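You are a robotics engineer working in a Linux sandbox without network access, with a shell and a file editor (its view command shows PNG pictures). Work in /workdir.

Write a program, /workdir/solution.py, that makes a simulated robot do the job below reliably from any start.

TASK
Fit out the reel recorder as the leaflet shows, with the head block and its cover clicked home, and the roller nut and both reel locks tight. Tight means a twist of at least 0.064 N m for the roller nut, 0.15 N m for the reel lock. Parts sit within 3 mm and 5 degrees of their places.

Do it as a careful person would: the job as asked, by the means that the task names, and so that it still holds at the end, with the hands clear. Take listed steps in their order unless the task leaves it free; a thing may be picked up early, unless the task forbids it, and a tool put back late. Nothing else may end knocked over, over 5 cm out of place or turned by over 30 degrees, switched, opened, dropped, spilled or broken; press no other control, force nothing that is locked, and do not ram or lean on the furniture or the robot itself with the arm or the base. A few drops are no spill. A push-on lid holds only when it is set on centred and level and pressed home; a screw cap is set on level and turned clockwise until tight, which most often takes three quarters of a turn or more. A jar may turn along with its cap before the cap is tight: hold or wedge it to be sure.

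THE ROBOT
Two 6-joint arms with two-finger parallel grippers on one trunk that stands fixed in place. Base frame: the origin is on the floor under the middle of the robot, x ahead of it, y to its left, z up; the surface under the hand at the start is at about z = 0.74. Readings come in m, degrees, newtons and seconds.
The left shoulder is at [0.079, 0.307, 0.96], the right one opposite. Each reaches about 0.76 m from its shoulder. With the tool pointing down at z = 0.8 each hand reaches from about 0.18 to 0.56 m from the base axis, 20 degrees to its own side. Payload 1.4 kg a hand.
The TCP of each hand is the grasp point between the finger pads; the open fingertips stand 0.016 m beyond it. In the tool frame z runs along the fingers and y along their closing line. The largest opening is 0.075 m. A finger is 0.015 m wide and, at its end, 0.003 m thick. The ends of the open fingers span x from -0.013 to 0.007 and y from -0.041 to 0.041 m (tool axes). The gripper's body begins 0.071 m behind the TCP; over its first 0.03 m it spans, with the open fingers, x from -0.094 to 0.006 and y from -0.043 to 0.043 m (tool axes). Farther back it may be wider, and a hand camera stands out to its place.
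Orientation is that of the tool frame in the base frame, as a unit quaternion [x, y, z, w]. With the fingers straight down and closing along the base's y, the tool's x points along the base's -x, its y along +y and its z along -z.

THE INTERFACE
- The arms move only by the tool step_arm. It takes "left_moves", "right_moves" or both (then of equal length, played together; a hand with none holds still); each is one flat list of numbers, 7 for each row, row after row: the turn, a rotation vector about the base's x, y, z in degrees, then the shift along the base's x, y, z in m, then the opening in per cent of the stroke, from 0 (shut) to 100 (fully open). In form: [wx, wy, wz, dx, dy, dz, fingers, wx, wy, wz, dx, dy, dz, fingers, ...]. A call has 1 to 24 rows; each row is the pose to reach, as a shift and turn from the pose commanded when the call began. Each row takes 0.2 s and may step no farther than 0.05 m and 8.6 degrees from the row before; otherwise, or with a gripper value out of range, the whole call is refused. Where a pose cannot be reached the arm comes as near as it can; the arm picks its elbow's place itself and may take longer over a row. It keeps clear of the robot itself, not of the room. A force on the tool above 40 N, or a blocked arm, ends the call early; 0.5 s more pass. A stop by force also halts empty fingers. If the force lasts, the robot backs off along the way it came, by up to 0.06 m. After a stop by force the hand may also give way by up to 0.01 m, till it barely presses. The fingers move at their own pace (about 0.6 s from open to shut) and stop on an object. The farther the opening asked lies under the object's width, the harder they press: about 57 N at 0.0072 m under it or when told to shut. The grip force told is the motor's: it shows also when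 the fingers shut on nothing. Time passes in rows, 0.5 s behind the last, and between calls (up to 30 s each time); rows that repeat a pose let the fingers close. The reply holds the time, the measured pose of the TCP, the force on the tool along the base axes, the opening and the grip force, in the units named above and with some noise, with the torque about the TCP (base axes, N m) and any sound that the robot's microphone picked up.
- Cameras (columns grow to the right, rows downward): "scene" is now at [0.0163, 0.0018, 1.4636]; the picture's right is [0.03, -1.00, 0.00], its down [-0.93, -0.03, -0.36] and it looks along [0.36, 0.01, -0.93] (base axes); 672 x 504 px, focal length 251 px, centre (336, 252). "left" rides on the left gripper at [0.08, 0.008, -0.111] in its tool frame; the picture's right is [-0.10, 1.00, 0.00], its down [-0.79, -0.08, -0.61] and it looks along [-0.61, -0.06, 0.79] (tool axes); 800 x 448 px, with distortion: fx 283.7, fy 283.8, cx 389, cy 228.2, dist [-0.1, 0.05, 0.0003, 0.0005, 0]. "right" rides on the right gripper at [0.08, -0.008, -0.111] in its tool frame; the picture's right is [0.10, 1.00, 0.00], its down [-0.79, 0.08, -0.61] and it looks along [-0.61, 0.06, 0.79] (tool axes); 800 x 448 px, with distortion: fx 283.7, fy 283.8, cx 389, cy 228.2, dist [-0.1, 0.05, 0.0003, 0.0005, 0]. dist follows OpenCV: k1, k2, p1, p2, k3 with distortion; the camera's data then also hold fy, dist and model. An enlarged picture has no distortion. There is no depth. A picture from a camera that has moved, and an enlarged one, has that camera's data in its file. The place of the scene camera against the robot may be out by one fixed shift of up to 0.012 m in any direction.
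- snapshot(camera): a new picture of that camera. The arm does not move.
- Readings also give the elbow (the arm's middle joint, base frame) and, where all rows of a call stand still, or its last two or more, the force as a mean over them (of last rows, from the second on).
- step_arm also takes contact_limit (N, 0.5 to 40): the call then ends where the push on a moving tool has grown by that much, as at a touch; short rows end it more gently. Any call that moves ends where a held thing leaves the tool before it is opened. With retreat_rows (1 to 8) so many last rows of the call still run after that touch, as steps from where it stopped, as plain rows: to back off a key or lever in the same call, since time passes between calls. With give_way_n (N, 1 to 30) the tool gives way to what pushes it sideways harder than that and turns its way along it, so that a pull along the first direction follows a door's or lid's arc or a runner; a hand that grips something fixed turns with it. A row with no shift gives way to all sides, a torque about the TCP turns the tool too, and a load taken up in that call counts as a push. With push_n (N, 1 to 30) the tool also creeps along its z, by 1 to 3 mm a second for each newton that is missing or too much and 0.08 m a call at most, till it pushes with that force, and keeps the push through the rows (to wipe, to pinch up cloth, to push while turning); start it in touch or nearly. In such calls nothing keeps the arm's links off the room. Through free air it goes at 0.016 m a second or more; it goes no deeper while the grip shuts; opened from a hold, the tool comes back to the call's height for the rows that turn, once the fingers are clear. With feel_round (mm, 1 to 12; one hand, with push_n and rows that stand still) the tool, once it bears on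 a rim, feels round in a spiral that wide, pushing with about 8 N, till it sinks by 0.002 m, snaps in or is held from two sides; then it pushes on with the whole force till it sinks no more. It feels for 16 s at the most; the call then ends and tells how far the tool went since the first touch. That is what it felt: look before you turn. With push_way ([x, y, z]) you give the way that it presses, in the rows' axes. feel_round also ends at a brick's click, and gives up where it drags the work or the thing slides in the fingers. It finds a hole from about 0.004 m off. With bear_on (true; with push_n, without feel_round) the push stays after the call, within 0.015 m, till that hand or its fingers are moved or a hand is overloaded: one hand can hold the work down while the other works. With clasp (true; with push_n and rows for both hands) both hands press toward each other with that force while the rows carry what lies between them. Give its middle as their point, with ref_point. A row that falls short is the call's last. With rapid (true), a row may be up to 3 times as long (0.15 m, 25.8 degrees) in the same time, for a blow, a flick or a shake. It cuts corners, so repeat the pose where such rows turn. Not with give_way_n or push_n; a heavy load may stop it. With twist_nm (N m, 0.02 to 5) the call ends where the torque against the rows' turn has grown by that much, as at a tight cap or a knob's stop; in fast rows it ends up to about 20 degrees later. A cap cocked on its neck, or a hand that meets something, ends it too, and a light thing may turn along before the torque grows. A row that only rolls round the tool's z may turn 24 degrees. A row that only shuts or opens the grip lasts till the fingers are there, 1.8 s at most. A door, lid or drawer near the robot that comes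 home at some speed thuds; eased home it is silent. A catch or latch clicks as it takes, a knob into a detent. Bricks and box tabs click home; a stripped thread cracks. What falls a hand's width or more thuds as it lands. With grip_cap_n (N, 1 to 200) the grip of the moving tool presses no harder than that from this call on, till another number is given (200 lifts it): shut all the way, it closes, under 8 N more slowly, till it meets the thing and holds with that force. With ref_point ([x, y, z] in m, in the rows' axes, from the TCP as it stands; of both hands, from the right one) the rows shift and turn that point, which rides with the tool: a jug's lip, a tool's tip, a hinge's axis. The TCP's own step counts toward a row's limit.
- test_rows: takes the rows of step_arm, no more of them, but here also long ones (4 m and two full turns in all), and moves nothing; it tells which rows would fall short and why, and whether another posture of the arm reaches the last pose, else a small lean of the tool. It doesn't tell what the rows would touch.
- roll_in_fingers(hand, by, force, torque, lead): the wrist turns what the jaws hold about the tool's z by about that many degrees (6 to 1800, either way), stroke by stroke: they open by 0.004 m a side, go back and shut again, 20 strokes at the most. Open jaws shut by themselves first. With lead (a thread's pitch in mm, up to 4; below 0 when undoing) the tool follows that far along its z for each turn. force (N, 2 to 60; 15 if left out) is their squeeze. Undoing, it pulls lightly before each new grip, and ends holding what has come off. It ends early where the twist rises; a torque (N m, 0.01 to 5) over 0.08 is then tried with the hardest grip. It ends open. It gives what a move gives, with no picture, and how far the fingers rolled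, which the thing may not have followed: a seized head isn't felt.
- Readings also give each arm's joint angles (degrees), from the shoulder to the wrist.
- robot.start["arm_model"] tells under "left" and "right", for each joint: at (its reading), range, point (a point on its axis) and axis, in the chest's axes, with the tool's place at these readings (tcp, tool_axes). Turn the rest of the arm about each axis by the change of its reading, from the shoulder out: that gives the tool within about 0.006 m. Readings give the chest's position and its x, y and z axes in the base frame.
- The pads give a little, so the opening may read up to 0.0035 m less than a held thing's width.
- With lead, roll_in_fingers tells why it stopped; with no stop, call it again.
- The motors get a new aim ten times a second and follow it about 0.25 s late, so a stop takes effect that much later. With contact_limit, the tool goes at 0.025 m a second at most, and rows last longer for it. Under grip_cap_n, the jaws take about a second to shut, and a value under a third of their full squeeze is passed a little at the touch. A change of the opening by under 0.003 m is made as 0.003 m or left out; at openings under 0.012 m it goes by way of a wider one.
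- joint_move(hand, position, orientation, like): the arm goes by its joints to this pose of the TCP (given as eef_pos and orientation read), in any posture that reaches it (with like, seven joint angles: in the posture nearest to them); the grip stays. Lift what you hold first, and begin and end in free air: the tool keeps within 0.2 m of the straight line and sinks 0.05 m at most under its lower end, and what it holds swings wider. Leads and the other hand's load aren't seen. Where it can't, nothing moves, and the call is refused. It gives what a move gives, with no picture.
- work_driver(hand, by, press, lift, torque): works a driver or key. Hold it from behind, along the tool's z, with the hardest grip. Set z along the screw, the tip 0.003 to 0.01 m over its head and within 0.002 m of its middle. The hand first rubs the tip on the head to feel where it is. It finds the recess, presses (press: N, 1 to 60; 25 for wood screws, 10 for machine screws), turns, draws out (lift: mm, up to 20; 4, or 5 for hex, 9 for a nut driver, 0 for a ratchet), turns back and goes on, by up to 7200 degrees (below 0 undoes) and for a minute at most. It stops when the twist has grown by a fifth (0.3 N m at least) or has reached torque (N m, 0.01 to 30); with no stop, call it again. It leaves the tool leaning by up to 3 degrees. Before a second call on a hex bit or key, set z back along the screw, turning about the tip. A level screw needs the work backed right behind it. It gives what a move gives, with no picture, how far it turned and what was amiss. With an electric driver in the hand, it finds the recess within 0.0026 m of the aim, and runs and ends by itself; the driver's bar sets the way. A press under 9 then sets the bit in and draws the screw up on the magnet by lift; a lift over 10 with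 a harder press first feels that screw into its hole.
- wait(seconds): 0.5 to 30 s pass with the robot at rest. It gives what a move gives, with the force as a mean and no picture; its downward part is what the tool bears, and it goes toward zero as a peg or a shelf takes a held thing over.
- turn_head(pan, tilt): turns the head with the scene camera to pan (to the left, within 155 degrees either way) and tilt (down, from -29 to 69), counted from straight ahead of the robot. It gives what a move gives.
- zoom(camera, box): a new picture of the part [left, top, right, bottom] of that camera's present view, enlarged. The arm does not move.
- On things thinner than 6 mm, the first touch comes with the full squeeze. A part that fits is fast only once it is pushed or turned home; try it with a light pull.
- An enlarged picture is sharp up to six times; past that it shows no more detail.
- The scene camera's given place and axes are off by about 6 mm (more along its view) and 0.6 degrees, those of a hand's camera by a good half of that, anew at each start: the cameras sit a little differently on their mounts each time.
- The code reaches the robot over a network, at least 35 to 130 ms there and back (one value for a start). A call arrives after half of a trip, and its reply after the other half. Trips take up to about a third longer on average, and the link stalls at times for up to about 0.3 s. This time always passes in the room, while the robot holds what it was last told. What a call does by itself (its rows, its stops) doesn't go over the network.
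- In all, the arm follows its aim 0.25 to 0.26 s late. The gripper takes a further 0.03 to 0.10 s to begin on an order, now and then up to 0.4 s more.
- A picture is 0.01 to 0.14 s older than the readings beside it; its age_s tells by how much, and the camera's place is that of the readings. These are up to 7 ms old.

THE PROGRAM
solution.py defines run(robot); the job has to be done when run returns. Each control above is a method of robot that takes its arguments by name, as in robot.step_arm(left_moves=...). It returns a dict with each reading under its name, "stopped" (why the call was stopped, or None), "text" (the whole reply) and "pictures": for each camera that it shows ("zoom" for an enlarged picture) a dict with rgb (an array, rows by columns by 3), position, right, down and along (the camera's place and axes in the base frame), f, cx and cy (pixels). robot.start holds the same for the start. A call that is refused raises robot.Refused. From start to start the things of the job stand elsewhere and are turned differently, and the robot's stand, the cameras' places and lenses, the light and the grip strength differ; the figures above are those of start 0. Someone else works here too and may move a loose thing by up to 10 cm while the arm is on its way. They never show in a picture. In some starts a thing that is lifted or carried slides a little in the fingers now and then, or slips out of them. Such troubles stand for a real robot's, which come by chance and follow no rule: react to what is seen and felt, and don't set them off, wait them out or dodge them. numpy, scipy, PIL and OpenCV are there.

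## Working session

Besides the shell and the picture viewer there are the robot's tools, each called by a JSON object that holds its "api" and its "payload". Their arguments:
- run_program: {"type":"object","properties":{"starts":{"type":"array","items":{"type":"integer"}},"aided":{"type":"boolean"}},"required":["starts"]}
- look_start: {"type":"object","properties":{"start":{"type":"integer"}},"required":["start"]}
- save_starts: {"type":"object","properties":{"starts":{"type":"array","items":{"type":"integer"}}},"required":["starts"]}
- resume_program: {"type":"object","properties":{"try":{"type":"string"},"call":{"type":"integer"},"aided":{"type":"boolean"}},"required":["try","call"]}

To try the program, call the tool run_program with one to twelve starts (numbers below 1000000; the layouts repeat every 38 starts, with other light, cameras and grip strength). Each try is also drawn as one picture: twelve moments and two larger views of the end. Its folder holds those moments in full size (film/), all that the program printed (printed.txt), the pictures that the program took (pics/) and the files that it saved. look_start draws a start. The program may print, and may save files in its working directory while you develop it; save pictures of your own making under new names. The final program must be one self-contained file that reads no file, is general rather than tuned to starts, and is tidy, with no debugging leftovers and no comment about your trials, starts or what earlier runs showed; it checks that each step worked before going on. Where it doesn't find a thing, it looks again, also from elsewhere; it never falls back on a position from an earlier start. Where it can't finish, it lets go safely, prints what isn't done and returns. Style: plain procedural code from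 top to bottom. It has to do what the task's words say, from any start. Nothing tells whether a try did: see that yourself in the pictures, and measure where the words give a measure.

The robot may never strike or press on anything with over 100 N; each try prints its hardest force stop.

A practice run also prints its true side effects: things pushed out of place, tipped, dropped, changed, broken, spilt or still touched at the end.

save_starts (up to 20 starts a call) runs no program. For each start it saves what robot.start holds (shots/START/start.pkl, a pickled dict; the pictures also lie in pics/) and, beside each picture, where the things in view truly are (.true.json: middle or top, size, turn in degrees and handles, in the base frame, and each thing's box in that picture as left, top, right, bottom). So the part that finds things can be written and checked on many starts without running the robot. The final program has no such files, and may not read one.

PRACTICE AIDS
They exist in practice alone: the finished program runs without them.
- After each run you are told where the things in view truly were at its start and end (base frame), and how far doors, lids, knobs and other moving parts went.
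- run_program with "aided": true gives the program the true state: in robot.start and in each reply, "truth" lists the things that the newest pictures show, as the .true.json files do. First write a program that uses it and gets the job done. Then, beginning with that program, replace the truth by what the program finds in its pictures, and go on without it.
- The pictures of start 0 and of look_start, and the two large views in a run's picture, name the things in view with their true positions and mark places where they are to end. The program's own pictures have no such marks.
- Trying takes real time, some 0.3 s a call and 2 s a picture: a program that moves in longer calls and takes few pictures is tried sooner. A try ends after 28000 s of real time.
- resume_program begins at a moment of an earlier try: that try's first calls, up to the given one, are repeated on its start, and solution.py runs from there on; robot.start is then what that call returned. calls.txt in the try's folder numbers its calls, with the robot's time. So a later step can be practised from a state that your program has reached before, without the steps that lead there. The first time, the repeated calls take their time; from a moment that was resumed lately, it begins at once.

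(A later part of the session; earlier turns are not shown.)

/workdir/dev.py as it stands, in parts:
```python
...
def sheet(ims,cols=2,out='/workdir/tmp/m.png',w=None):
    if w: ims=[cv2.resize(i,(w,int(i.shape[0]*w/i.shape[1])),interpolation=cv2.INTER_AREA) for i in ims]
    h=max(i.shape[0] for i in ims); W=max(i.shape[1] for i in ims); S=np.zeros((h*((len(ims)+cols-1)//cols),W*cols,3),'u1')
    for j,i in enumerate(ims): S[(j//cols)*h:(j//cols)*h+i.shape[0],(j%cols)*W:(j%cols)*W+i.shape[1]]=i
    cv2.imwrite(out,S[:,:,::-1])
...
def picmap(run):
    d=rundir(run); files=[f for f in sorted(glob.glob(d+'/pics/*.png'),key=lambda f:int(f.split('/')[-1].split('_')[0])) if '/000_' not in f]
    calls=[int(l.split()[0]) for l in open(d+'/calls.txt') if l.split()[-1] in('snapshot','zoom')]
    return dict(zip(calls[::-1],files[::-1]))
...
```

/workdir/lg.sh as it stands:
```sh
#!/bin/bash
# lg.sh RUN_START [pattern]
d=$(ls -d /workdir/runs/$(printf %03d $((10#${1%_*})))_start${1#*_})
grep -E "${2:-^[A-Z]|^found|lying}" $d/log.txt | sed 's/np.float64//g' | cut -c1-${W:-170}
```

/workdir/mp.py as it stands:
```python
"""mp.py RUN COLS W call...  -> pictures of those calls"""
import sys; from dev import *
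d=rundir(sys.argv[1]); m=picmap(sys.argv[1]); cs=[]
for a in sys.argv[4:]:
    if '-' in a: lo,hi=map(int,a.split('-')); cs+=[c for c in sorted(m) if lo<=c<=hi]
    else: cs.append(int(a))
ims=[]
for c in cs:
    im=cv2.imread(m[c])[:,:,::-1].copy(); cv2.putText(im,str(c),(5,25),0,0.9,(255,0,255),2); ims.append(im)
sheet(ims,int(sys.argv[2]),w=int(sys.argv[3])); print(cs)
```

View /workdir/runs/020_start43/film.png

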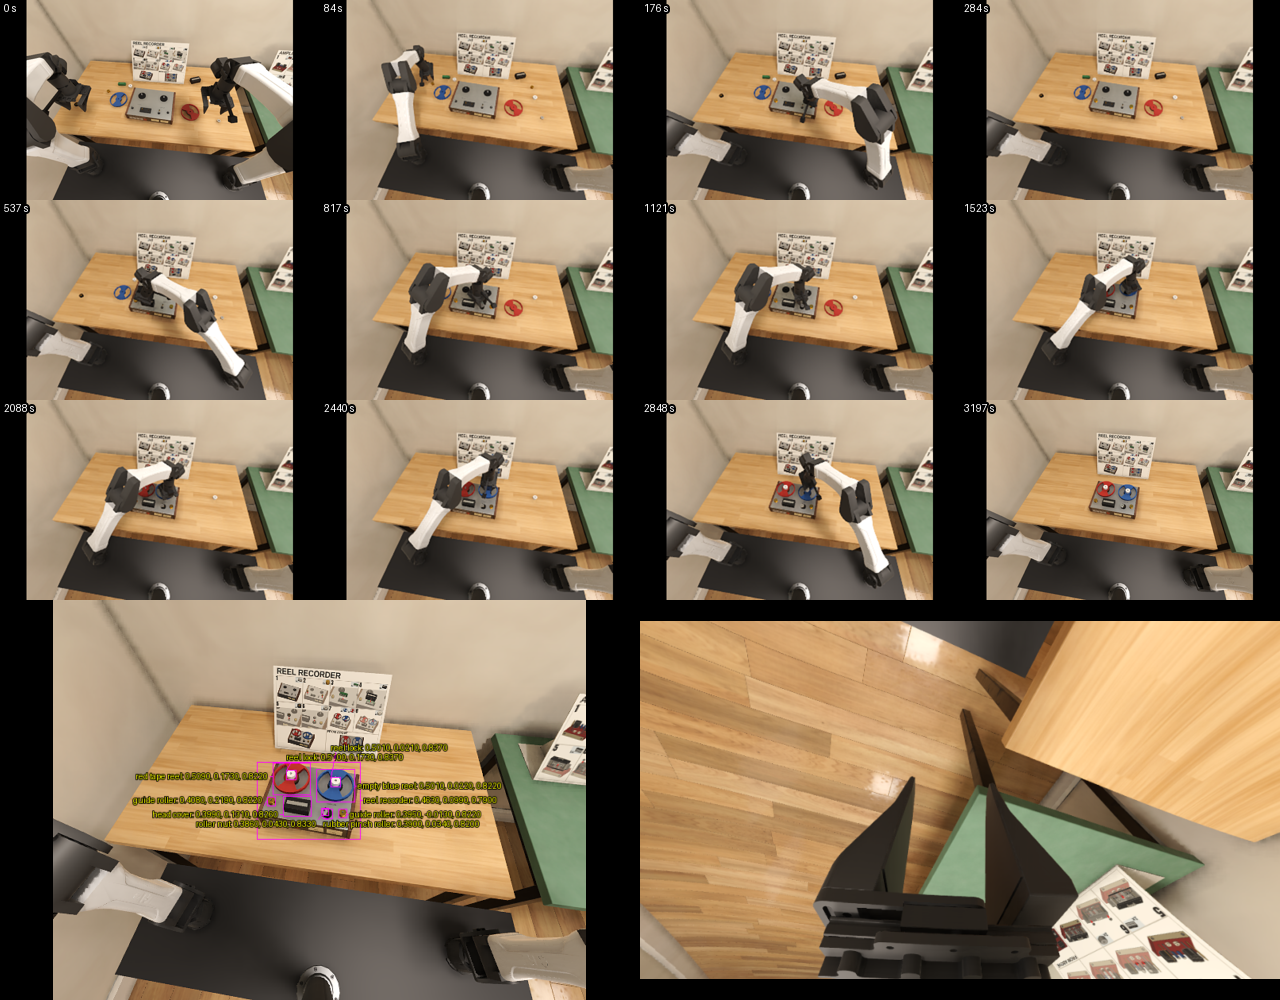

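```bash
cd /workdir && W=170 ./lg.sh 20_43 'PLAN|FITTED|STEP|STROKES|stroke|zoom' | awk '/PLAN roller nut/{p=1} /PLAN red/{p=0} p' | sed 's/; the commanded.*//; s/{.camera.*//'
```

```text
PLAN roller nut right 12 2.5 False call 481
  pic 175 (call 487) zoom 
  pic 177 (call 491) zoom 
  pic 179 (call 499) zoom 
  pic 181 (call 503) zoom 
  pic 185 (call 513) zoom 
  pic 190 (call 525) zoom 
STROKES left 0 200 10.7
  pic 192 (call 538) zoom 
FITTED roller nut 0.9 266 [-0.39  0.13  7.38 -0.65 -0.18 -0.  ] False
  stroke False turned 199 total 199 [-0.08, 0.02, 0.05] None
  stroke False turned 199 total 398 [-0.13, 0.01, 0.11] None
  stroke False turned 198 total 595 [-0.07, 0.09, 0.08] None
  stroke False turned 199 total 794 [-0.07, 0.05, 0.11] None
  stroke False turned 199 total 994 [-0.04, 0.08, 0.09] None
  stroke False turned 199 total 1192 [-0.12, -0.06, 0.09] None
  stroke False turned 199 total 1391 [-0.08, 0.04, 0.1] None
  stroke False turned 199 total 1590 [-0.03, 0.07, 0.06] None
  stroke False turned 199 total 1789 [-0.11, -0.03, 0.04] None
  stroke False turned 199 total 1988 [-0.04, 0.07, 0.08] None
  stroke False turned 199 total 2187 [0.04, 0.15, 0.16] None
  stroke True turned 24 total 2211 [-0.14, -0.01, -0.11] stopped in row 6 (left hand): the torque grew by the amount asked
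  stroke True turned 22 total 2233 [-0.11, -0.07, -0.16] stopped in row 6 (left hand): the torque grew by the amount asked
  stroke True turned 22 total 2255 [-0.08, 0.0, -0.18] stopped in row 6 (left hand): the torque grew by the amount asked
  stroke True turned 21 total 2276 [-0.13, -0.07, -0.16] stopped in row 6 (left hand): the torque grew by the amount asked
  stroke True turned 21 total 2297 [-0.11, -0.05, -0.2] stopped in row 6 (left hand): the torque grew by the amount asked
  stroke True turned 21 total 2318 [-0.12, -0.08, -0.21] stopped in row 6 (left hand): the torque grew by the amount asked
  stroke True turned 22 total 2340 [-0.11, -0.08, -0.16] stopped in row 6 (left hand): the torque grew by the amount asked
  pic 194 (call 664) zoom 
FITTED roller nut 0.88 256 [-0.32  0.34  1.3  -0.25 -0.76  0.  ] False
STROKES left 0 200 10.7
  pic 196 (call 668) zoom 
FITTED roller nut 0.84 256 [-0.26  0.23  0.93 -0.42 -0.6   0.  ] False
  stroke True turned 22 total 22 [-0.11, -0.08, -0.12] stopped in row 6 (left hand): the torque grew by the amount asked
  stroke True turned 22 total 43 [-0.06, 0.02, -0.2] stopped in row 6 (left hand): the torque grew by the amount asked
  stroke True turned 23 total 66 [-0.1, -0.03, -0.14] stopped in row 6 (left hand): the torque grew by the amount asked
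  stroke True turned 23 total 89 [-0.01, 0.03, -0.17] stopped in row 7 (left hand): the torque grew by the amount asked
  stroke True turned 22 total 111 [-0.12, -0.04, -0.18] stopped in row 6 (left hand): the torque grew by the amount asked
  stroke True turned 22 total 133 [-0.04, 0.0, -0.2] stopped in row 7 (left hand): the torque grew by the amount asked
  stroke True turned 22 total 155 [-0.06, 0.0, -0.16] stopped in row 6 (left hand): the torque grew by the amount asked
  stroke True turned 22 total 176 [-0.12, -0.06, -0.16] stopped in row 6 (left hand): the torque grew by the amount asked
  stroke True turned 23 total 199 [-0.12, -0.04, -0.14] stopped in row 6 (left hand): the torque grew by the amount asked
  stroke True turned 21 total 220 [-0.09, -0.04, -0.2] stopped in row 6 (left hand): the torque grew by the amount asked
  stroke True turned 24 total 244 [-0.09, -0.05, -0.07] stopped in row 6 (left hand): the torque grew by the amount asked
  stroke True turned 21 total 266 [-0.12, -0.02, -0.16] stopped in row 6 (left hand): the torque grew by the amount asked
  stroke True turned 22 total 287 [-0.13, -0.04, -0.19] stopped in row 6 (left hand): the torque grew by the amount asked
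  stroke True turned 19 total 307 [-0.11, -0.03, -0.21] stopped in row 6 (left hand): the torque grew by the amount asked
  pic 198 (call 759) zoom 
FITTED roller nut 0.86 266 [-0.39  0.34  1.1  -1.32 -1.19  0.  ] False
STEP roller nut True call 759 t 1186.4 cpu 88
```

```bash
cd /workdir && for s in 38 39 41 42 49 50 54 55; do echo "== $s"; ./lg.sh 20_$s 'STROKES|stroke' | awk '/STROKES/{printf "\n%s %s %s %s: ", $2,$3,$4,$5} /stroke/{printf "%s%s ", ($2=="True"?"*":""), $4}' | cut -c1-200 | head -12; echo; done; python3 mp.py 20_43 2 640 537 538 664 759
```

```text
== 38

right 6 200 11.8: 199 197 199 198 199 199 199 199 200 199 *172 *20 *21 *21 *23 *22 *26 *7 
left 0 200 9.8: 199 199 199 199 199 199 199 199 196 199 *191 *11 
left 6 200 10.9: 200 201 198 201 199 199 200 200 199 198 *187 *8 

== 39

left 18 140 15.6: 140 140 140 141 141 140 140 141 141 141 140 142 140 140 140 *25 *4 
left 0 200 9.8: 197 199 197 198 199 199 197 199 199 197 198 *3 *5 
left 0 200 10.3: 201 201 199 199 199 199 199 199 199 199 *181 *6 

== 41

left 0 200 10.5: 200 199 199 199 199 199 199 200 199 200 *196 *18 
right 6 200 10.7: 
right 6 200 10.7: 200 200 202 202 198 202 202 199 199 200 *171 *7 

== 42

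left 0 195 10.9: 194 194 194 195 194 194 192 195 196 194 194 *32 *2 
left 0 200 9.9: 200 199 200 199 200 199 201 201 200 199 *170 *8 
left 0 200 9.9: 199 199 197 199 197 199 199 199 199 199 197 *4 *2 

== 49

left 0 200 10.5: 200 199 *13 199 199 199 199 200 199 199 199 *186 *4 
left 0 200 9.7: 200 199 200 200 199 199 199 199 199 199 *176 *6 
left 0 200 9.9: 199 200 200 200 200 201 200 199 200 199 *182 *2 

== 50

right 0 200 10.3: 197 199 198 197 199 199 196 199 195 196 197 *31 *3 
left 0 200 9.9: 200 200 200 200 199 200 199 198 200 199 *180 *3 
right 0 200 9.8: 200 201 198 200 199 199 201 200 199 199 199 *3 *4 

== 54

left 0 200 10.7: 200 199 199 199 199 199 199 199 199 200 *177 *3 
left 0 200 9.9: 200 199 200 200 199 200 200 200 199 200 *173 *4 
right 0 200 9.8: 199 *10 199 199 199 *12 *18 
right 0 200 9.8: *15 199 *6 199 199 199 199 199 *134 *3 

== 55

left 6 200 10.9: 199 201 199 199 199 201 199 199 199 199 199 *3 *28 *2 
left 0 195 9.8: 194 194 194 195 194 194 194 194 194 194 194 *38 *5 
left 0 200 10.0: 199 199 199 199 199 199 198 199 198 198 198 *4 *4 

[537, 538, 664, 759]
```

View /workdir/tmp/m.png

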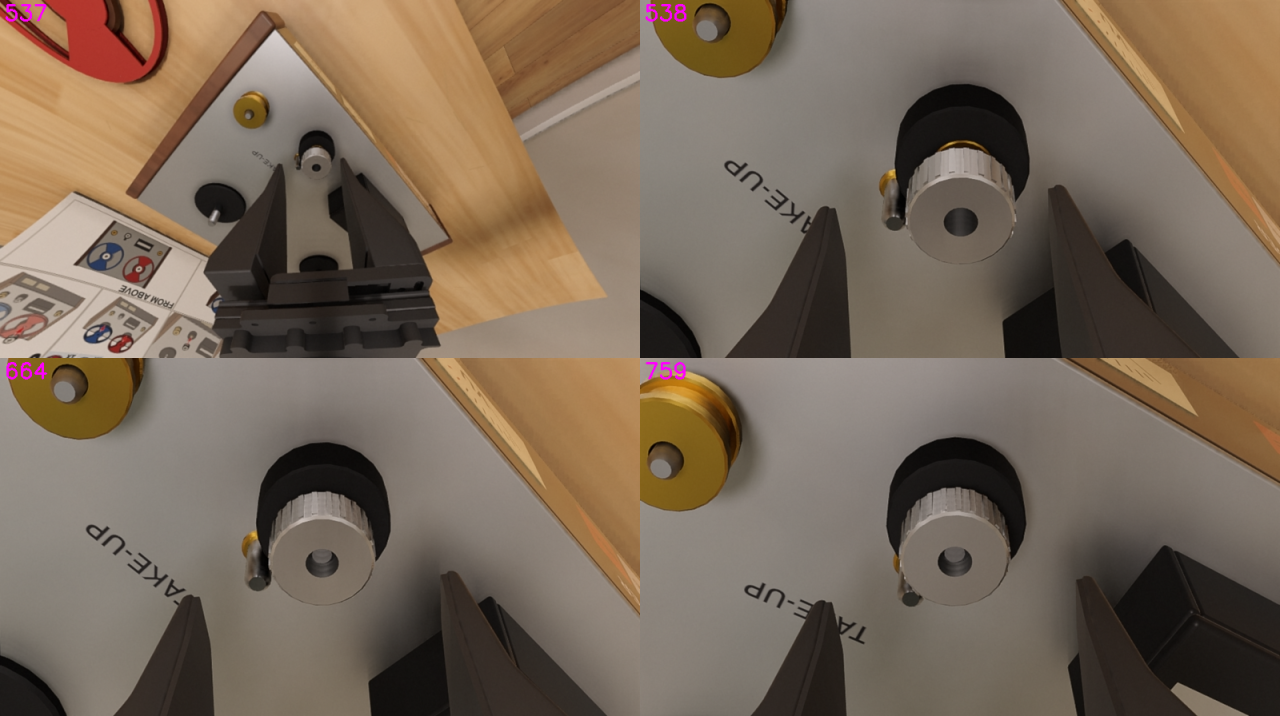

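```bash
cd /workdir && ls runs/020_start43/film; python3 - <<'EOF'
from dev import *
m=picmap('20_43'); print([c for c in sorted(m) if c>1500])
EOF
grep -n "zoom\|snapshot" runs/020_start43/log.txt | tail -12 | cut -c1-100
```

```text
00_0s.png
01_84s.png
02_176s.png
03_284s.png
04_537s.png
05_817s.png
06_1121s.png
07_1523s.png
08_2088s.png
09_2440s.png
10_2848s.png
11_3197s.png
[1520, 1521, 1526, 1527, 1531, 1532, 1538, 1539, 1542, 1543, 1547, 1551, 1553, 1555, 1558, 1559, 1564, 1568, 1570, 1573, 1574, 1587, 1588, 1703, 1704]
2748:  pic 427 (call 1555) snapshot {'camera': 'right'}
2754:  pic 428 (call 1558) snapshot {'camera': 'right'}
2756:  pic 429 (call 1559) zoom {'camera': 'right', 'box': [292, 146, 491, 258]}
2767:  pic 430 (call 1564) snapshot {'camera': 'right'}
2776:  pic 431 (call 1568) snapshot {'camera': 'right'}
2781:  pic 432 (call 1570) snapshot {'camera': 'right'}
2787:  pic 433 (call 1573) snapshot {'camera': 'right'}
2789:  pic 434 (call 1574) zoom {'camera': 'right', 'box': [293, 147, 490, 257]}
2805:  pic 435 (call 1587) snapshot {'camera': 'left'}
2807:  pic 436 (call 1588) zoom {'camera': 'left', 'box': [290, 114, 497, 230]}
2994:  pic 437 (call 1703) snapshot {'camera': 'left'}
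2996:  pic 438 (call 1704) zoom {'camera': 'left', 'box': [268, 90, 492, 215]}
```

```bash
cd /workdir && python3 mp.py 20_43 2 640 1538 1542 1587 1703
```

```text
[1538, 1542, 1587, 1703]
```

View /workdir/tmp/m.png

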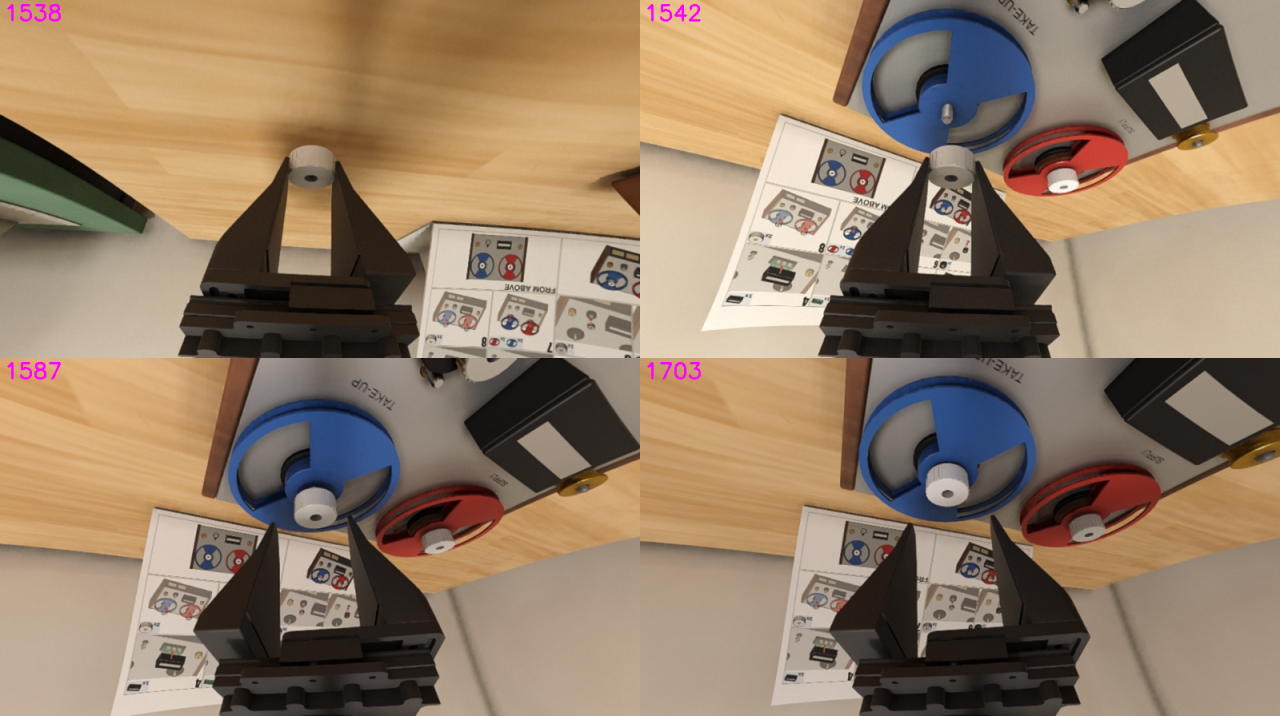

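```bash
cd /workdir && W=150 ./lg.sh 20_43 'PLAN|CONTACT|FITTED|STEP|lined|  press|  held|lying' | awk '/PLAN red/{p=1} /STEP blue/{p=0} p'; python3 - <<'EOF'
from dev import *
m=picmap('20_43'); print([c for c in sorted(m) if 760<c<1400])
EOF
```

```text
PLAN red reel right 6 11.8 True call 759
  lying red reel [(0.92)] 338 match 0.26 [ 2.47 -1.23 -3.3  -0.39 -0.4   0.02] z 0.7367
  lying red reel [(0.85)] 523 match 0.07 [-0.46  0.75  0.3  -0.26 -0.07 -4.98] z 0.737
PLAN red reel right 24 15.2 True call 788
  lying red reel [(0.93)] 323 match 0.3 [ 1.77 -1.77 -3.15 -0.47 -0.06 -4.6 ] z 0.7369
  lying red reel [(0.77)] 568 match 0.53 [-0.49  0.39  0.42 -0.54  0.12  4.14] z 0.7373
  held 0.73 575 [ 0.18  0.07  0.16 -1.36  0.1  -0.24]
  held 0.73 576 [ 0.04  0.08 -0.13  0.17 -0.03 -0.01]
PLAN red reel left 18 4.0 False call 810
  lying red reel [(0.91)] 310 match 0.54 [-0.51 -0.56  3.51 -0.48  0.52 -2.56] z 0.7435
  lying red reel [(0.81)] 471 match 0.21 [-0.56  0.48  0.19 -0.42  0.68  4.72] z 0.7437
  held 0.76 486 [-0.16  1.05  1.03 -0.51  1.1  -0.52]
  held 0.77 476 [-0.12 -0.18 -0.04 -0.22  0.13  0.04]
  lined up 1 roll 1
  held 0.76 479 [ 0.07  0.17 -0.    0.21 -0.12  0.07]
CONTACT red reel [ 3.59 -0.43 -0.37  0.21 -1.01 -0.03]
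  lined up 4 roll 1
  held 0.73 474 [-0.08 -0.42 -0.15 -0.24 -0.11  0.15]
CONTACT red reel [ -0.14   0.83 -14.96   1.53  -0.09  -0.  ]
  press 8 [ 0.89  1.6  -1.06  0.38  0.08  0.06] False
  press 14 [ 0.2   2.1  -1.71  0.47  0.28  0.01] False
FITTED red reel 0.82 419 [ 0.07  0.39 -0.62  0.11  0.23  1.21] False
STEP red reel True call 867 t 1353.7 cpu 134
PLAN blue reel left 18 4.2 False call 867
  lying blue reel [(0.92)] 373 match 0.88 [ 1.11 -1.52 -0.77 -0.41 -0.25  0.23] z 0.7392
  lying blue reel [(0.78)] 572 match 0.55 [ 0.1  -1.26  0.73  0.03 -0.16 -0.59] z 0.74
  held 0.78 551 [-0.4   0.79  0.16 -2.58  0.16  0.48]
  held 0.77 538 [ 0.01 -0.1  -0.07 -0.06 -0.09  0.05]
  lined up 7 roll 117
  held 0.63 537 [-0.01  0.43  1.23 -5.84  0.77  3.38]
CONTACT blue reel [  2.94  23.99 -16.59   6.85  -9.68  35.42]
  held 0.67 525 [-0.02 -0.69  0.54 -7.12  0.75 -0.18]
  lined up 7 roll 117
  held 0.67 486 [  0.06  -0.61   1.06 -12.69  -0.22   0.84]
  held 0.66 449 [-0.01  0.03 -0.03  0.24 -0.06  0.09]
  lined up 7 roll 117
  held 0.7 452 [ 0.01  0.07  0.11  0.66  0.26 -0.71]
CONTACT blue reel [-17.37 -12.98  -3.2   -0.85  -1.55  29.74]
  lined up 7 roll 117
  held 0.7 438 [-0.25 -1.7  -2.97  0.65  0.18  0.6 ]
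CONTACT blue reel [-21.85 -11.87  -0.04   0.07  -0.85  29.69]
  lined up 7 roll 117
  held 0.62 436 [-0.19 -1.39 -2.88 -0.38  0.29  0.43]
CONTACT blue reel [-21.96 -12.73  -0.85   1.19  -2.6   29.67]
  lined up 7 roll 117
  held 0.67 437 [-0.22 -1.63 -2.73  1.6   0.19  0.83]
CONTACT blue reel [-23.14 -14.03  -2.36   1.3   -3.    29.76]
  held 0.67 442 [-0.26 -1.54 -2.84  1.94  0.08  0.53]
  lined up 7 roll 117
  held 0.72 457 [ 0.25  0.41 -0.04  1.78  0.06  0.57]
CONTACT blue reel [-19.58 -14.1   -3.27   0.18  -1.18  30.71]
  lined up 7 roll 117
  held 0.58 440 [ 0.   -1.46 -3.33 -0.41  0.41  1.12]
  held 0.66 444 [-0.21 -0.41  0.17  1.6  -0.57 -0.22]
  held 0.69 453 [-0.05 -0.1  -0.4   2.16 -0.28  0.18]
PLAN blue reel left 18 4.2 False call 1210
  lying blue reel [(0.92)] 370 match 0.88 [ 2.42 -2.4  -0.84 -0.58 -0.26 10.65] z 0.7392
  lying blue reel [(0.78)] 573 match 0.82 [ 1.34  0.61 -0.56 -0.53 -0.38  4.33] z 0.7386
  held 0.71 551 [-0.32  0.32  0.78 -1.05 -0.08 -0.63]
  held 0.73 547 [-0.05 -0.04 -0.09  0.    0.03 -0.1 ]
  lined up 1 roll -30
  held 0.75 548 [ 0.02 -0.04  0.16 -0.3   0.04  0.01]
CONTACT blue reel [ 4.36  1.57  0.21  0.68 -0.39 -0.31]
  lined up 2 roll -30
  held 0.73 550 [ 0.05  0.21  0.39 -0.4   0.07 -0.01]
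CONTACT blue reel [ 0.95  2.11 -0.01  0.75  0.67 -0.38]
  lined up 3 roll -30
  held 0.74 552 [ 0.04  0.41  0.4  -0.31  0.1  -0.01]
CONTACT blue reel [ 0.32  2.33 -0.1   0.48  0.93 -0.35]
  lined up 6 roll -30
  held 0.73 551 [ 0.05  0.44  0.41 -0.33  0.13  0.01]
CONTACT blue reel [ 0.31  1.7  -0.12  0.2   0.8  -0.48]
  lined up 5 roll -30
  held 0.73 550 [ 0.04  0.43  0.47 -0.55  0.15  0.01]
CONTACT blue reel [ 0.2   1.93 -0.17  0.43  0.71 -0.38]
  held 0.75 549 [ 0.04  0.22  0.46 -0.83  0.15 -0.06]
  lined up 1 roll -30
  held 0.76 548 [-0.02 -0.04  0.05 -0.13  0.03 -0.  ]
CONTACT blue reel [ 4.98 -0.33  0.15  0.   -1.13  0.68]
  lined up 7 roll -30
  held 0.76 550 [0.02 0.34 0.2  0.12 0.03 0.11]
CONTACT blue reel [  0.52   0.66 -16.47   0.83  -0.27  -0.05]
  press 8 [ 0.54  1.77 -1.12  0.24 -0.1  -0.03] False
  press 14 [ 2.24  1.49 -2.16  0.39 -0.19  0.13] False
FITTED blue reel 0.81 506 [ 0.54 -0.3   0.07 -0.4   0.04  0.51] False
[764, 765, 768, 769, 776, 777, 778, 779, 780, 781, 782, 783, 784, 785, 786, 787, 788, 791, 792, 795, 796, 801, 802, 805, 806, 815, 816, 819, 820, 827, 828, 831, 832, 835, 838, 841, 842, 845, 849, 851, 853, 856, 857, 866, 867, 870, 871, 875, 876, 881, 882, 886, 887, 892, 897, 901, 905, 909, 913, 917, 921, 925, 928, 929, 931, 932, 937, 941, 945, 949, 953, 957, 961, 965, 968, 969, 971, 972, 977, 981, 985, 989, 993, 997, 1001, 1005, 1008, 1009, 1014, 1018, 1022, 1026, 1030, 1034, 1038, 1042, 1045, 1046, 1051, 1055, 1059, 1063, 1067, 1071, 1075, 1079, 1082, 1083, 1088, 1092, 1096, 1100, 1104, 1108, 1112, 1116, 1119, 1120, 1122, 1123, 1128, 1132, 1136, 1140, 1144, 1148, 1152, 1156, 1159, 1160, 1165, 1169, 1173, 1177, 1181, 1185, 1189, 1193, 1196, 1197, 1199, 1200, 1205, 1206, 1213, 1214, 1217, 1218, 1224, 1225, 1228, 1229, 1231, 1236, 1239, 1240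, 1243, 1246, 1249, 1250, 1255, 1259, 1263, 1266, 1267, 1272, 1276, 1280, 1283, 1285, 1287, 1290, 1291, 1296, 1300, 1304, 1308, 1312, 1315, 1316, 1318, 1319, 1324, 1327, 1328, 1333, 1337, 1341, 1345, 1348, 1351, 1354, 1357, 1358, 1367, 1368, 1371, 1372, 1375, 1376, 1384, 1385, 1388, 1389, 1391, 1394, 1397, 1398]
```

```bash
cd /workdir && python3 mp.py 20_43 3 520 866 886 892 928 968 1008 1159 1228 1366 2>&1 | tail -1 || true; python3 mp.py 20_43 3 520 866 886 892 928 968 1008 1159 1228 1367
```

```text
KeyError: 1366
[866, 886, 892, 928, 968, 1008, 1159, 1228, 1367]
```

View /workdir/tmp/m.png

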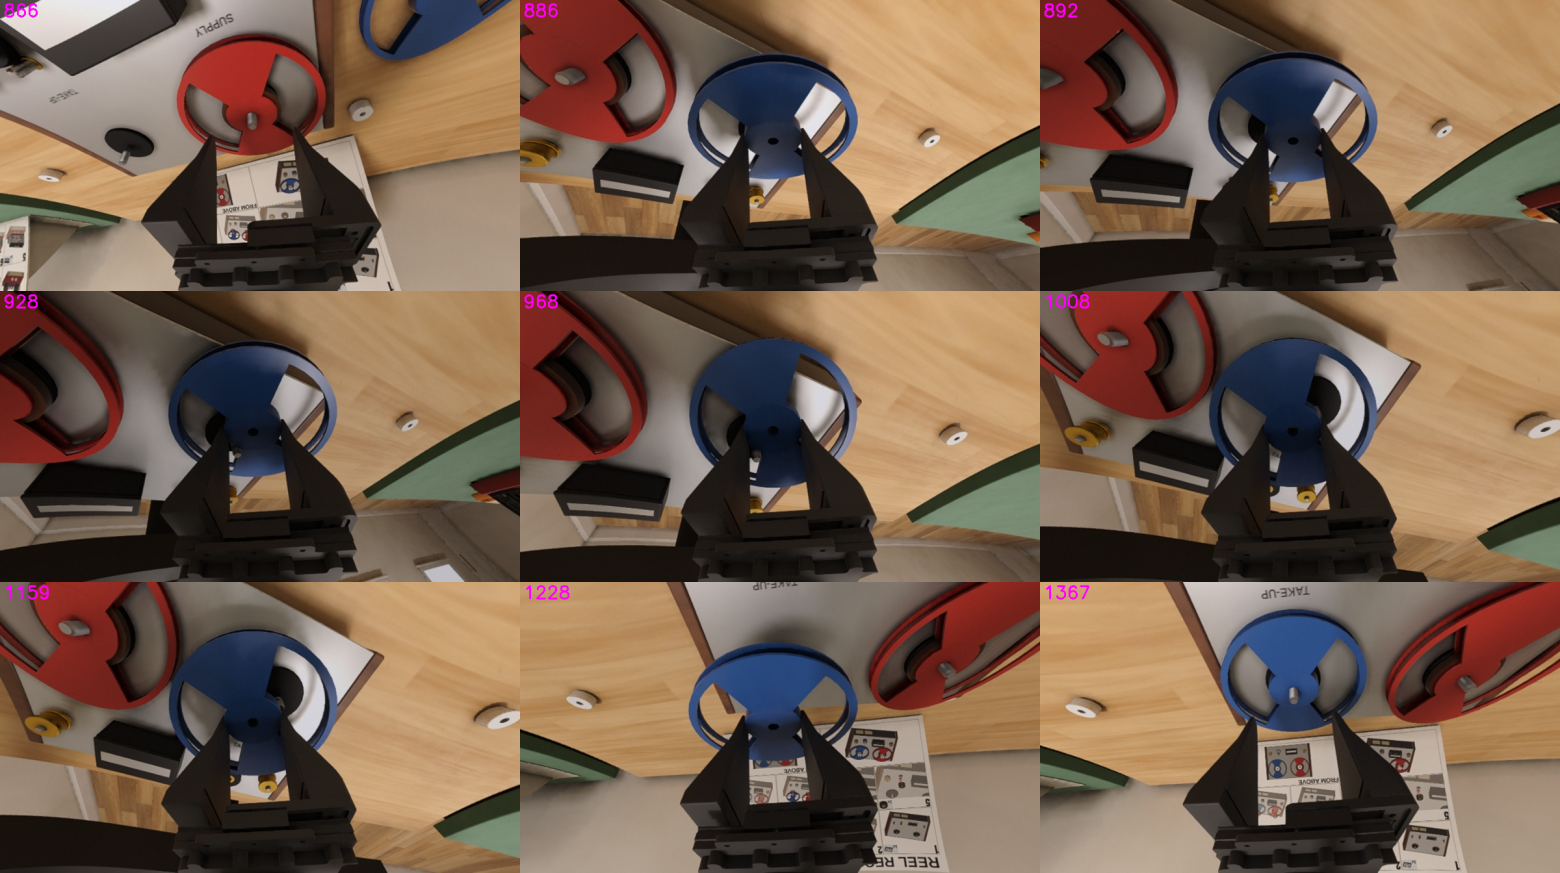

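```bash
cd /workdir && python3 - <<'EOF'
from dev import *
m=picmap('20_43')
ims=[]
for c,box in ((827,None),(866,(0,0,200,150)),(1542,(480,0,680,112)),(1587,(460,0,660,112)),(780,None),(781,None),(783,None),(784,None)):
    im=cv2.imread(m[c])[:,:,::-1].copy()
    if box: im=cv2.resize(im[box[1]:box[3],box[0]:box[2]],(800,448),interpolation=cv2.INTER_CUBIC)
    else: im=cv2.resize(im,(800,448))
    cv2.putText(im,str(c),(5,25),0,0.9,(255,0,255),2); ims.append(im)
sheet(ims,3,w=520)
EOF
```

```text
(no output)
```

View /workdir/tmp/m.png

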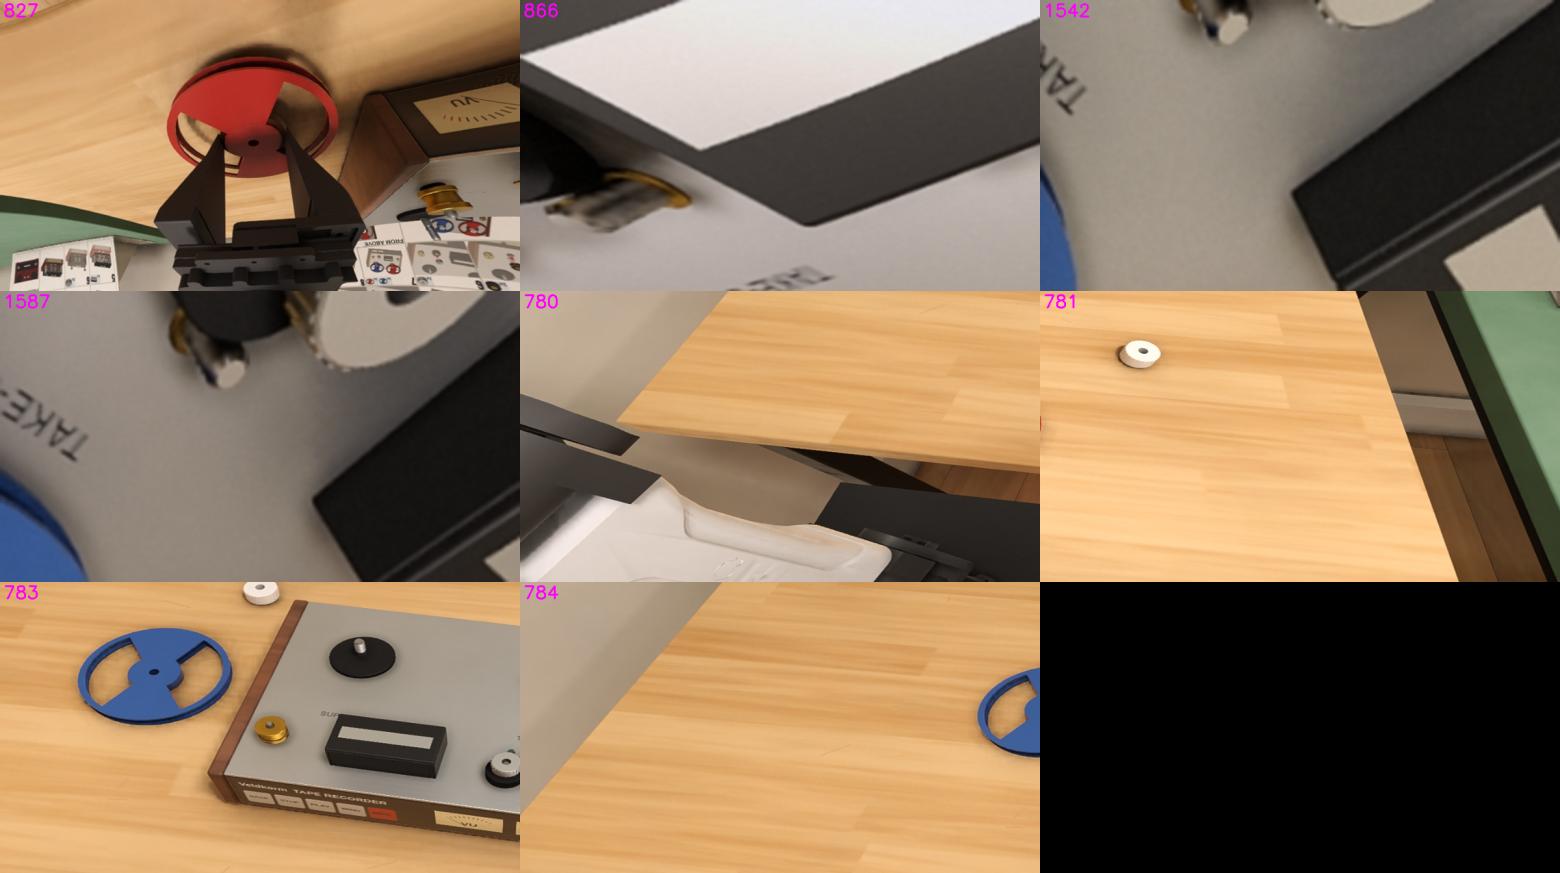

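```bash
cd /workdir && python3 - <<'EOF'
from dev import *
ims=[]
for f in ('020_start43/film/11_3197s.png',):
    im=cv2.imread('runs/'+f)[:,:,::-1].copy(); print(im.shape)
    ims.append(cv2.resize(im[180:340,330:530],(800,640),interpolation=cv2.INTER_CUBIC))
im=cv2.imread('runs/020_start43/film.png')[:,:,::-1]
ims.append(cv2.resize(im[750:850,245:370],(800,640),interpolation=cv2.INTER_CUBIC))
sheet(ims,2,w=700)
EOF
```

```text
(400, 640, 3)
```

View /workdir/tmp/m.png

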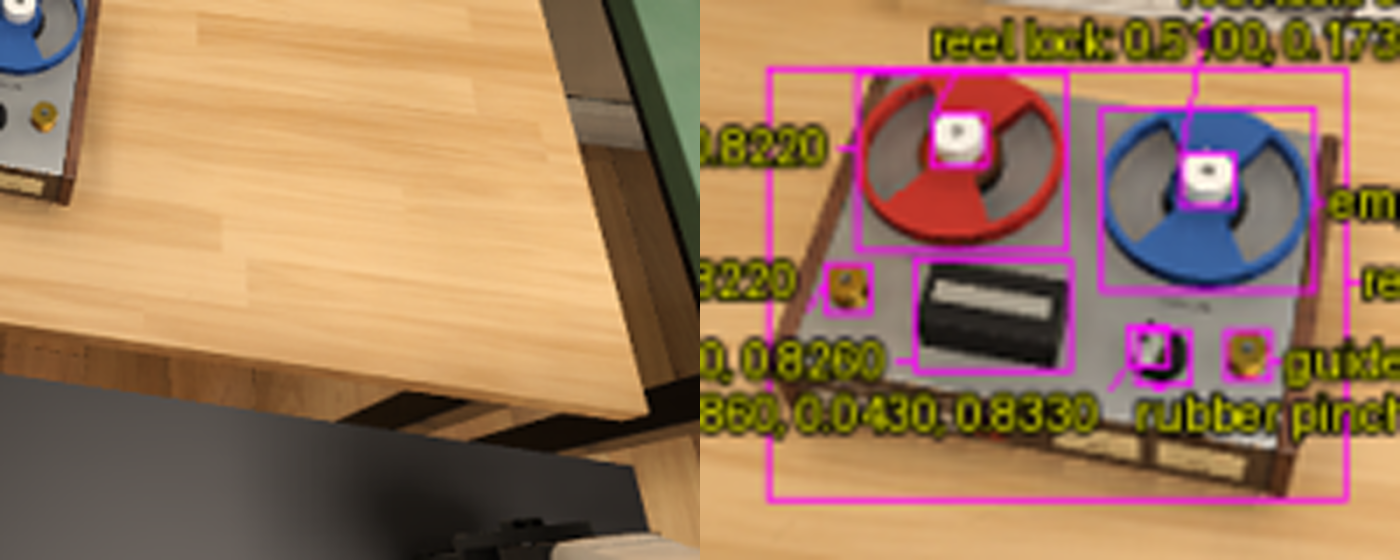

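```bash
cd /workdir && grep -ho "heard[^.;]*" runs/020_start*/log.txt | sort | uniq -c | sort -rn | head; grep -n "heard" runs/020_start43/log.txt | cut -c1-60,150-330 | head -20; awk '/total 2187/{p=1} /total 2255/{p=0} p' runs/020_start43/log.txt | sed 's/np.float64//g' | cut -c1-330
```

```text
     20 heard: snap
      1 heard: thud stopped in row 6 (right hand): the held thing left the tool
512:[289 t396 l send5] p [405.52 129.14 840.55] lag [ 0.32  
732:[421 t574 r send5] p [407.79 123.47 835.56] lag [-0.04  
  stroke False turned 199 total 2187 [0.04, 0.15, 0.16] None
[615 t966 l send3] p [395.2   41.19 848.32] lag [ 0.01 -0.04  0.01 -0.05  0.   -0.24] F [-1.5, 0.7, -0.7] op 34.2  
[616 t969 l send16] p [395.12  43.67 848.31] lag [ 0.22  1.26 -0.9   0.56 -0.48 -2.55] F [-9.3, 6.3, 0.3] op 34.2  
[617 t973 l send16] p [395.07  40.64 846.26] lag [ 0.15 -1.83  0.76 -0.44 -0.41 -0.99] F [7.2, -5.0, -0.9] op 34.2  
[618 t975 l send4] p [392.82  38.61 847.66] lag [-0.16 -1.55  0.69  0.52  0.53 -0.67] F [6.6, -4.8, -1.0] op 34.2  
  settle 0 [ 0.84  0.93  0.07  0.03 -0.09  0.26]
[619 t976 l send6] p [392.53  39.31 847.13] lag [-0.03 -0.11  0.07 -0.19  0.07 -0.02] F [-2.7, 2.7, 0.0] op 19.9 {'grip_cap_n': 25} 
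[619 t976 l gripped0] p [392.53  39.31 847.13] lag [-0.03 -0.11  0.07 -0.19  0.07 -0.02] F [-2.7, 2.7, 0.0] op 19.9  
[620 t979 l send16] p [395.46  41.3  847.26] lag [-6.94  3.51 -7.13  2.45  0.15 73.24] F [4.8, -2.7, 2.9] op 19.3 {'twist_nm': 0.096} stopped in row 6 (left hand): the torque grew by the amount asked; the commanded pose is now the measured one
  stroke True turned 24 total 2211 [-0.14, -0.01, -0.11] stopped in row 6 (left hand): the torque grew by the amount asked; the commanded pose is now the measured one
[621 t980 l send3] p [395.33  41.3  846.78] lag [-0.06  0.05 -0.21 -0.08  0.07  1.81] F [5.7, -4.0, 1.2] op 34.4  
[622 t981 l bearings0] p [395.23  41.4  846.75] lag [ 0.02 -0.02  0.03 -0.06  0.05 -0.03] F [0.8, -0.4, 0.8] op 34.4  
[623 t983 l send7] p [392.52  38.5  847.04] lag [ 0.51 -1.53  0.54 -0.53  0.64 -0.67] F [7.3, -5.5, 0.8] op 34.4  
[624 t985 l send4] p [392.52  39.41 848.48] lag [ 0.41 -1.27 -1.05  0.49  0.64 -0.46] F [-0.3, -1.4, -3.4] op 34.4  
  settle 0 [ 1.11  0.1  -0.83 -0.05 -0.02  0.02]
[625 t986 l send6] p [392.02  38.5  848.06] lag [ 0.14 -0.04 -0.04  0.11 -0.01 -0.04] F [0.0, -0.3, -0.2] op 20.2 {'grip_cap_n': 25} 
[625 t986 l gripped0] p [392.02  38.5  848.06] lag [ 0.14 -0.04 -0.04  0.11 -0.01 -0.04] F [0.0, -0.3, -0.2] op 20.2  
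[626 t988 l send16] p [392.37  39.99 847.76] lag [-6.85  4.07 -8.05  2.53  0.51 75.77] F [5.2, -1.8, 1.6] op 19.6 {'twist_nm': 0.096} stopped in row 6 (left hand): the torque grew by the amount asked; the commanded pose is now the measured one
  stroke True turned 22 total 2233 [-0.11, -0.07, -0.16] stopped in row 6 (left hand): the torque grew by the amount asked; the commanded pose is now the measured one
[627 t990 l send3] p [392.63  39.26 847.79] lag [-0.02  0.01 -0.02 -0.11  0.01  1.72] F [5.7, -3.3, 1.2] op 33.6  
[628 t991 l bearings0] p [392.64  39.38 847.75] lag [ 0.02 -0.04  0.08 -0.07  0.08 -0.09] F [0.9, 0.3, -0.8] op 33.6  
[629 t992 l send6] p [394.72  38.6  847.46] lag [ 0.42 -2.07  1.59 -1.19 -0.39 -0.96] F [7.7, -5.4, -1.1] op 33.6  
[630 t994 l send4] p [394.31  38.5  847.2 ] lag [ 0.38 -1.71  0.9  -0.57  0.62 -0.75] F [7.0, -5.2, -0.2] op 33.6  
  settle 0 [-0.72  1.04  0.4   0.03  0.1   0.28]
[631 t996 l send6] p [393.13  39.21 846.64] lag [ 0.04 -0.09  0.02 -0.29  0.09 -0.14] F [1.5, -1.5, 1.5] op 20.2 {'grip_cap_n': 25} 
[631 t996 l gripped0] p [393.13  39.21 846.64] lag [ 0.04 -0.09  0.02 -0.29  0.09 -0.14] F [1.5, -1.5, 1.5] op 20.2  
[632 t998 l send16] p [394.42  41.01 846.92] lag [-7.02  3.55 -7.32  2.19  0.57 75.31] F [8.1, -3.0, 2.7] op 19.3 {'twist_nm': 0.096} stopped in row 6 (left hand): the torque grew by the amount asked; the commanded pose is now the measured one
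```

```bash
cd /workdir && for s in 51 56; do echo == $s; W=170 ./lg.sh 20_$s 'PLAN|CONTACT|FITTED|STEP|lined|  press|  held|lying|found' | sed -n '11,60p'; done; grep -l "thud" runs/020_start*/log.txt; grep -H "stopped in" runs/020_start*/log.txt | grep -v "torque grew" | sed 's/np.float64//g; s/runs.020_start//; s/lag.*F/F/' | cut -c1-330 | head -20; grep -c "out of reach" runs/020_start*/log.txt
```

```text
== 51
PLAN guide roller right -18 5.4 False call 44
  lying guide roller [(0.6)] 171 match 0.5 [ 0.25  1.36  6.37 -0.19  0.05 -0.  ] z 0.7464
  lying guide roller [(0.74)] 327 match 0.7 [ 1.24  1.12  3.17 -0.23 -1.46  0.  ] z 0.7495
  held 0.8 293 [-0.56 -1.23 -1.93 -2.35  0.91 -0.  ]
  held 0.85 298 [ 0.05 -0.01 -0.28  0.3   0.04 -0.  ]
  lined up 7 roll 57
  held 0.81 294 [ 0.48 -0.93 -0.96 -2.57 -1.5  -0.  ]
CONTACT guide roller [-0.25  1.93 -5.77  0.66  1.51 -1.07]
  press 8 [ 1.26  3.73  6.99  2.13 -0.07 -0.58] False
  press 14 [ 0.98  3.19  3.92  1.67 -0.24 -0.77] False
  press 20 [ 0.95  2.99  1.83  1.55 -0.18 -0.73] False
FITTED guide roller 0.61 262 [ 0.14  0.11  3.27 -1.41 -1.16  0.  ] False
  press 8 [ 1.16 -1.73  1.5  -0.06 -0.13 -0.23] False
  press 14 [ 0.87 -2.18  0.99 -0.15 -0.04 -0.27] False
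  press 20 [-0.37 -2.12 -0.03 -0.22  0.15 -0.24] False
  press 26 [-1.14 -1.76 -1.78 -0.22  0.45 -0.26] False
FITTED guide roller 0.64 277 [ 0.03  0.51  3.48 -0.6  -0.03 -0.  ] False
  press 8 [ 1.44 -1.27  1.93 -0.46 -0.3  -0.04] False
  press 14 [ 1.4  -1.86  1.33 -0.59 -0.23 -0.1 ] False
  press 20 [ 0.82 -2.43  0.83 -0.68 -0.16 -0.18] False
  press 26 [-1.22 -1.66 -1.19 -0.37  0.75 -0.2 ] False
FITTED guide roller 0.77 288 [-0.11  0.46  4.78 -1.27  0.29 -0.  ] False
STEP guide roller False call 141 t 199.9 cpu 28
== 56
PLAN guide roller left 12 2.6 False call 43
  lying guide roller [(0.05)] 149 match 0.0 [  6.93 -20.94   0.24  -0.01   0.     0.  ] z 0.7402
found head cover 1.0 [ 771.17 -287.84   64.35]
found reel lock 1.0 [550.43 377.2   -0.  ]
found pinch roller 0.99 [773.93 332.09  -0.  ]
found reel lock 0.99 [ 419.9  -347.83    0.  ]
found head block 0.98 [444.87 450.97 -19.25]
found blue reel 0.97 [430.97 214.37 137.83]
found red reel 0.96 [ 552.77 -483.33   43.59]
found guide roller 0.91 [500.27 317.24  -0.  ]
found guide roller 0.9 [ 557.85 -319.34    0.  ]
found roller nut 0.88 [ 326.61 -210.17    0.  ]
PLAN guide roller left 0 1.9 False call 61
  lying guide roller [(0.85)] 161 match 0.49 [-4.6   4.23  4.56 -0.46  0.31 -0.  ] z 0.7446
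  lying guide roller [(0.97)] 338 match 0.06 [ 1.73  1.61 -0.7  -0.38  0.2  -0.  ] z 0.7439
  held 0.91 278 [-0.06 -0.   -0.79  0.28  0.65 -0.  ]
  held 0.93 279 [ 0.01  0.2   0.43 -0.17  0.01 -0.  ]
  lined up 1 roll 70
  held 0.93 276 [-0.04 -0.07 -0.18  0.14  0.08 -0.  ]
CONTACT guide roller [ 5.17 -0.03  4.05  0.32 -0.51 -1.38]
  lined up 2 roll 68
  held 0.9 288 [ 0.13  2.49  4.04 -0.1   0.11  0.  ]
CONTACT guide roller [ -0.08  -0.4  -10.06   0.58   0.28   1.04]
  press 8 [-0.25 -1.13 -1.61 -0.27  0.13 -0.17] False
  press 14 [-0.76 -1.44 -2.89 -0.31  0.27 -0.25] False
FITTED guide roller 0.69 271 [ 0.07  0.08 -0.23  0.26  0.1   0.  ] False
STEP guide roller True call 114 t 163.7 cpu 33
PLAN guide roller right 0 2.1 False call 114
  lying guide roller [(0.9)] 161 match 0.08 [ 2.5   3.15  4.   -0.84  0.14 -0.  ] z 0.744
  lying guide roller [(1.0)] 336 match 0.04 [ 0.38  0.74 -0.36 -0.74  0.18  0.  ] z 0.7436
  held 0.91 270 [-0.11 -1.44 -0.73 -0.96 -0.11 -0.  ]
  held 0.91 266 [ 0.05 -0.37 -2.61 -0.74 -0.11 -0.  ]
  lined up 3 roll -77
  held 0.91 271 [-0.07  0.15  0.3   0.05  0.12 -0.  ]
CONTACT guide roller [ 2.89 -0.89  2.55  0.27 -0.28 -1.4 ]
  lined up 7 roll -80
  held 0.93 276 [-0.2   1.64  2.78  0.11  0.12 -0.  ]
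CONTACT guide roller [-0.5   0.13 -9.5   0.55 -2.01  1.76]
  press 8 [-0.67  1.03 -0.26  0.23  0.04  0.25] False
  press 14 [ 0.11  1.82 -2.84  0.17 -0.22  0.12] False
FITTED guide roller 0.84 295 [-0.94  2.21  5.01 -1.29 -0.87  0.  ] False
  press 8 [ 0.71 -1.08  1.56 -0.18 -0.38  0.17] False
  press 14 [ 1.12 -1.56  0.17 -0.28 -0.39  0.18] False
  press 20 [ 3.43 -1.05 -2.08 -0.23 -0.79  0.16] False
  press 26 [ 4.34 -1.12 -3.76 -0.29 -1.02  0.12] False
FITTED guide roller 0.81 289 [-0.85  2.22  5.07 -1.35 -1.01  0.  ] False
  press 8 [ 0.41 -0.91  1.59 -0.23  0.15  0.15] False
  press 14 [ 1.   -1.62 -0.28 -0.24 -0.04  0.12] False
  press 20 [ 1.17 -1.46 -0.86 -0.31 -0.31  0.18] False
  press 26 [ 5.16 -1.67 -5.86 -0.3  -1.19  0.11] False
runs/020_start54/log.txt
38/log.txt:[264 t361 r send18] p [ 448.79 -330.71  900.02] F [-0.6, -0.2, 0.3] op 0.6  stopped in row 5 (right hand): the held thing left the tool; the commanded pose is now the measured one
38/log.txt:[404 t533 l send5] p [464.49 -21.99 835.47] F [-0.4, -0.6, 2.1] op 27.6  stopped in row 4 (left hand): the force on the tool passed its limit at 46 N (the readings are from after the stop); the commanded pose is now the measured one
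42/log.txt:[407 t558 l send5] p [595.66 181.24 780.58] F [-9.1, 1.8, -0.2] op 37.8  stopped in row 5 (left hand): the force on the tool passed its limit at 40 N (the readings are from after the stop); the commanded pose is now the measured one
43/log.txt:[307 t421 l send5] p [406.37 129.61 841.88] F [0.3, -0.4, 4.3] op 24.9  stopped in row 5 (left hand): the arm was blocked; the commanded pose is now the measured one
54/log.txt:[112 t159 r send16] p [ 542.58 -159.61  893.75] F [-10.4, -2.1, -2.1] op 0.0  heard: thud stopped in row 6 (right hand): the held thing left the tool; the commanded pose is now the measured one
runs/020_start38/log.txt:0
runs/020_start39/log.txt:0
runs/020_start41/log.txt:0
runs/020_start42/log.txt:0
runs/020_start43/log.txt:0
runs/020_start47/log.txt:0
runs/020_start49/log.txt:0
runs/020_start50/log.txt:0
runs/020_start51/log.txt:0
runs/020_start54/log.txt:2
runs/020_start55/log.txt:0
runs/020_start56/log.txt:0
```

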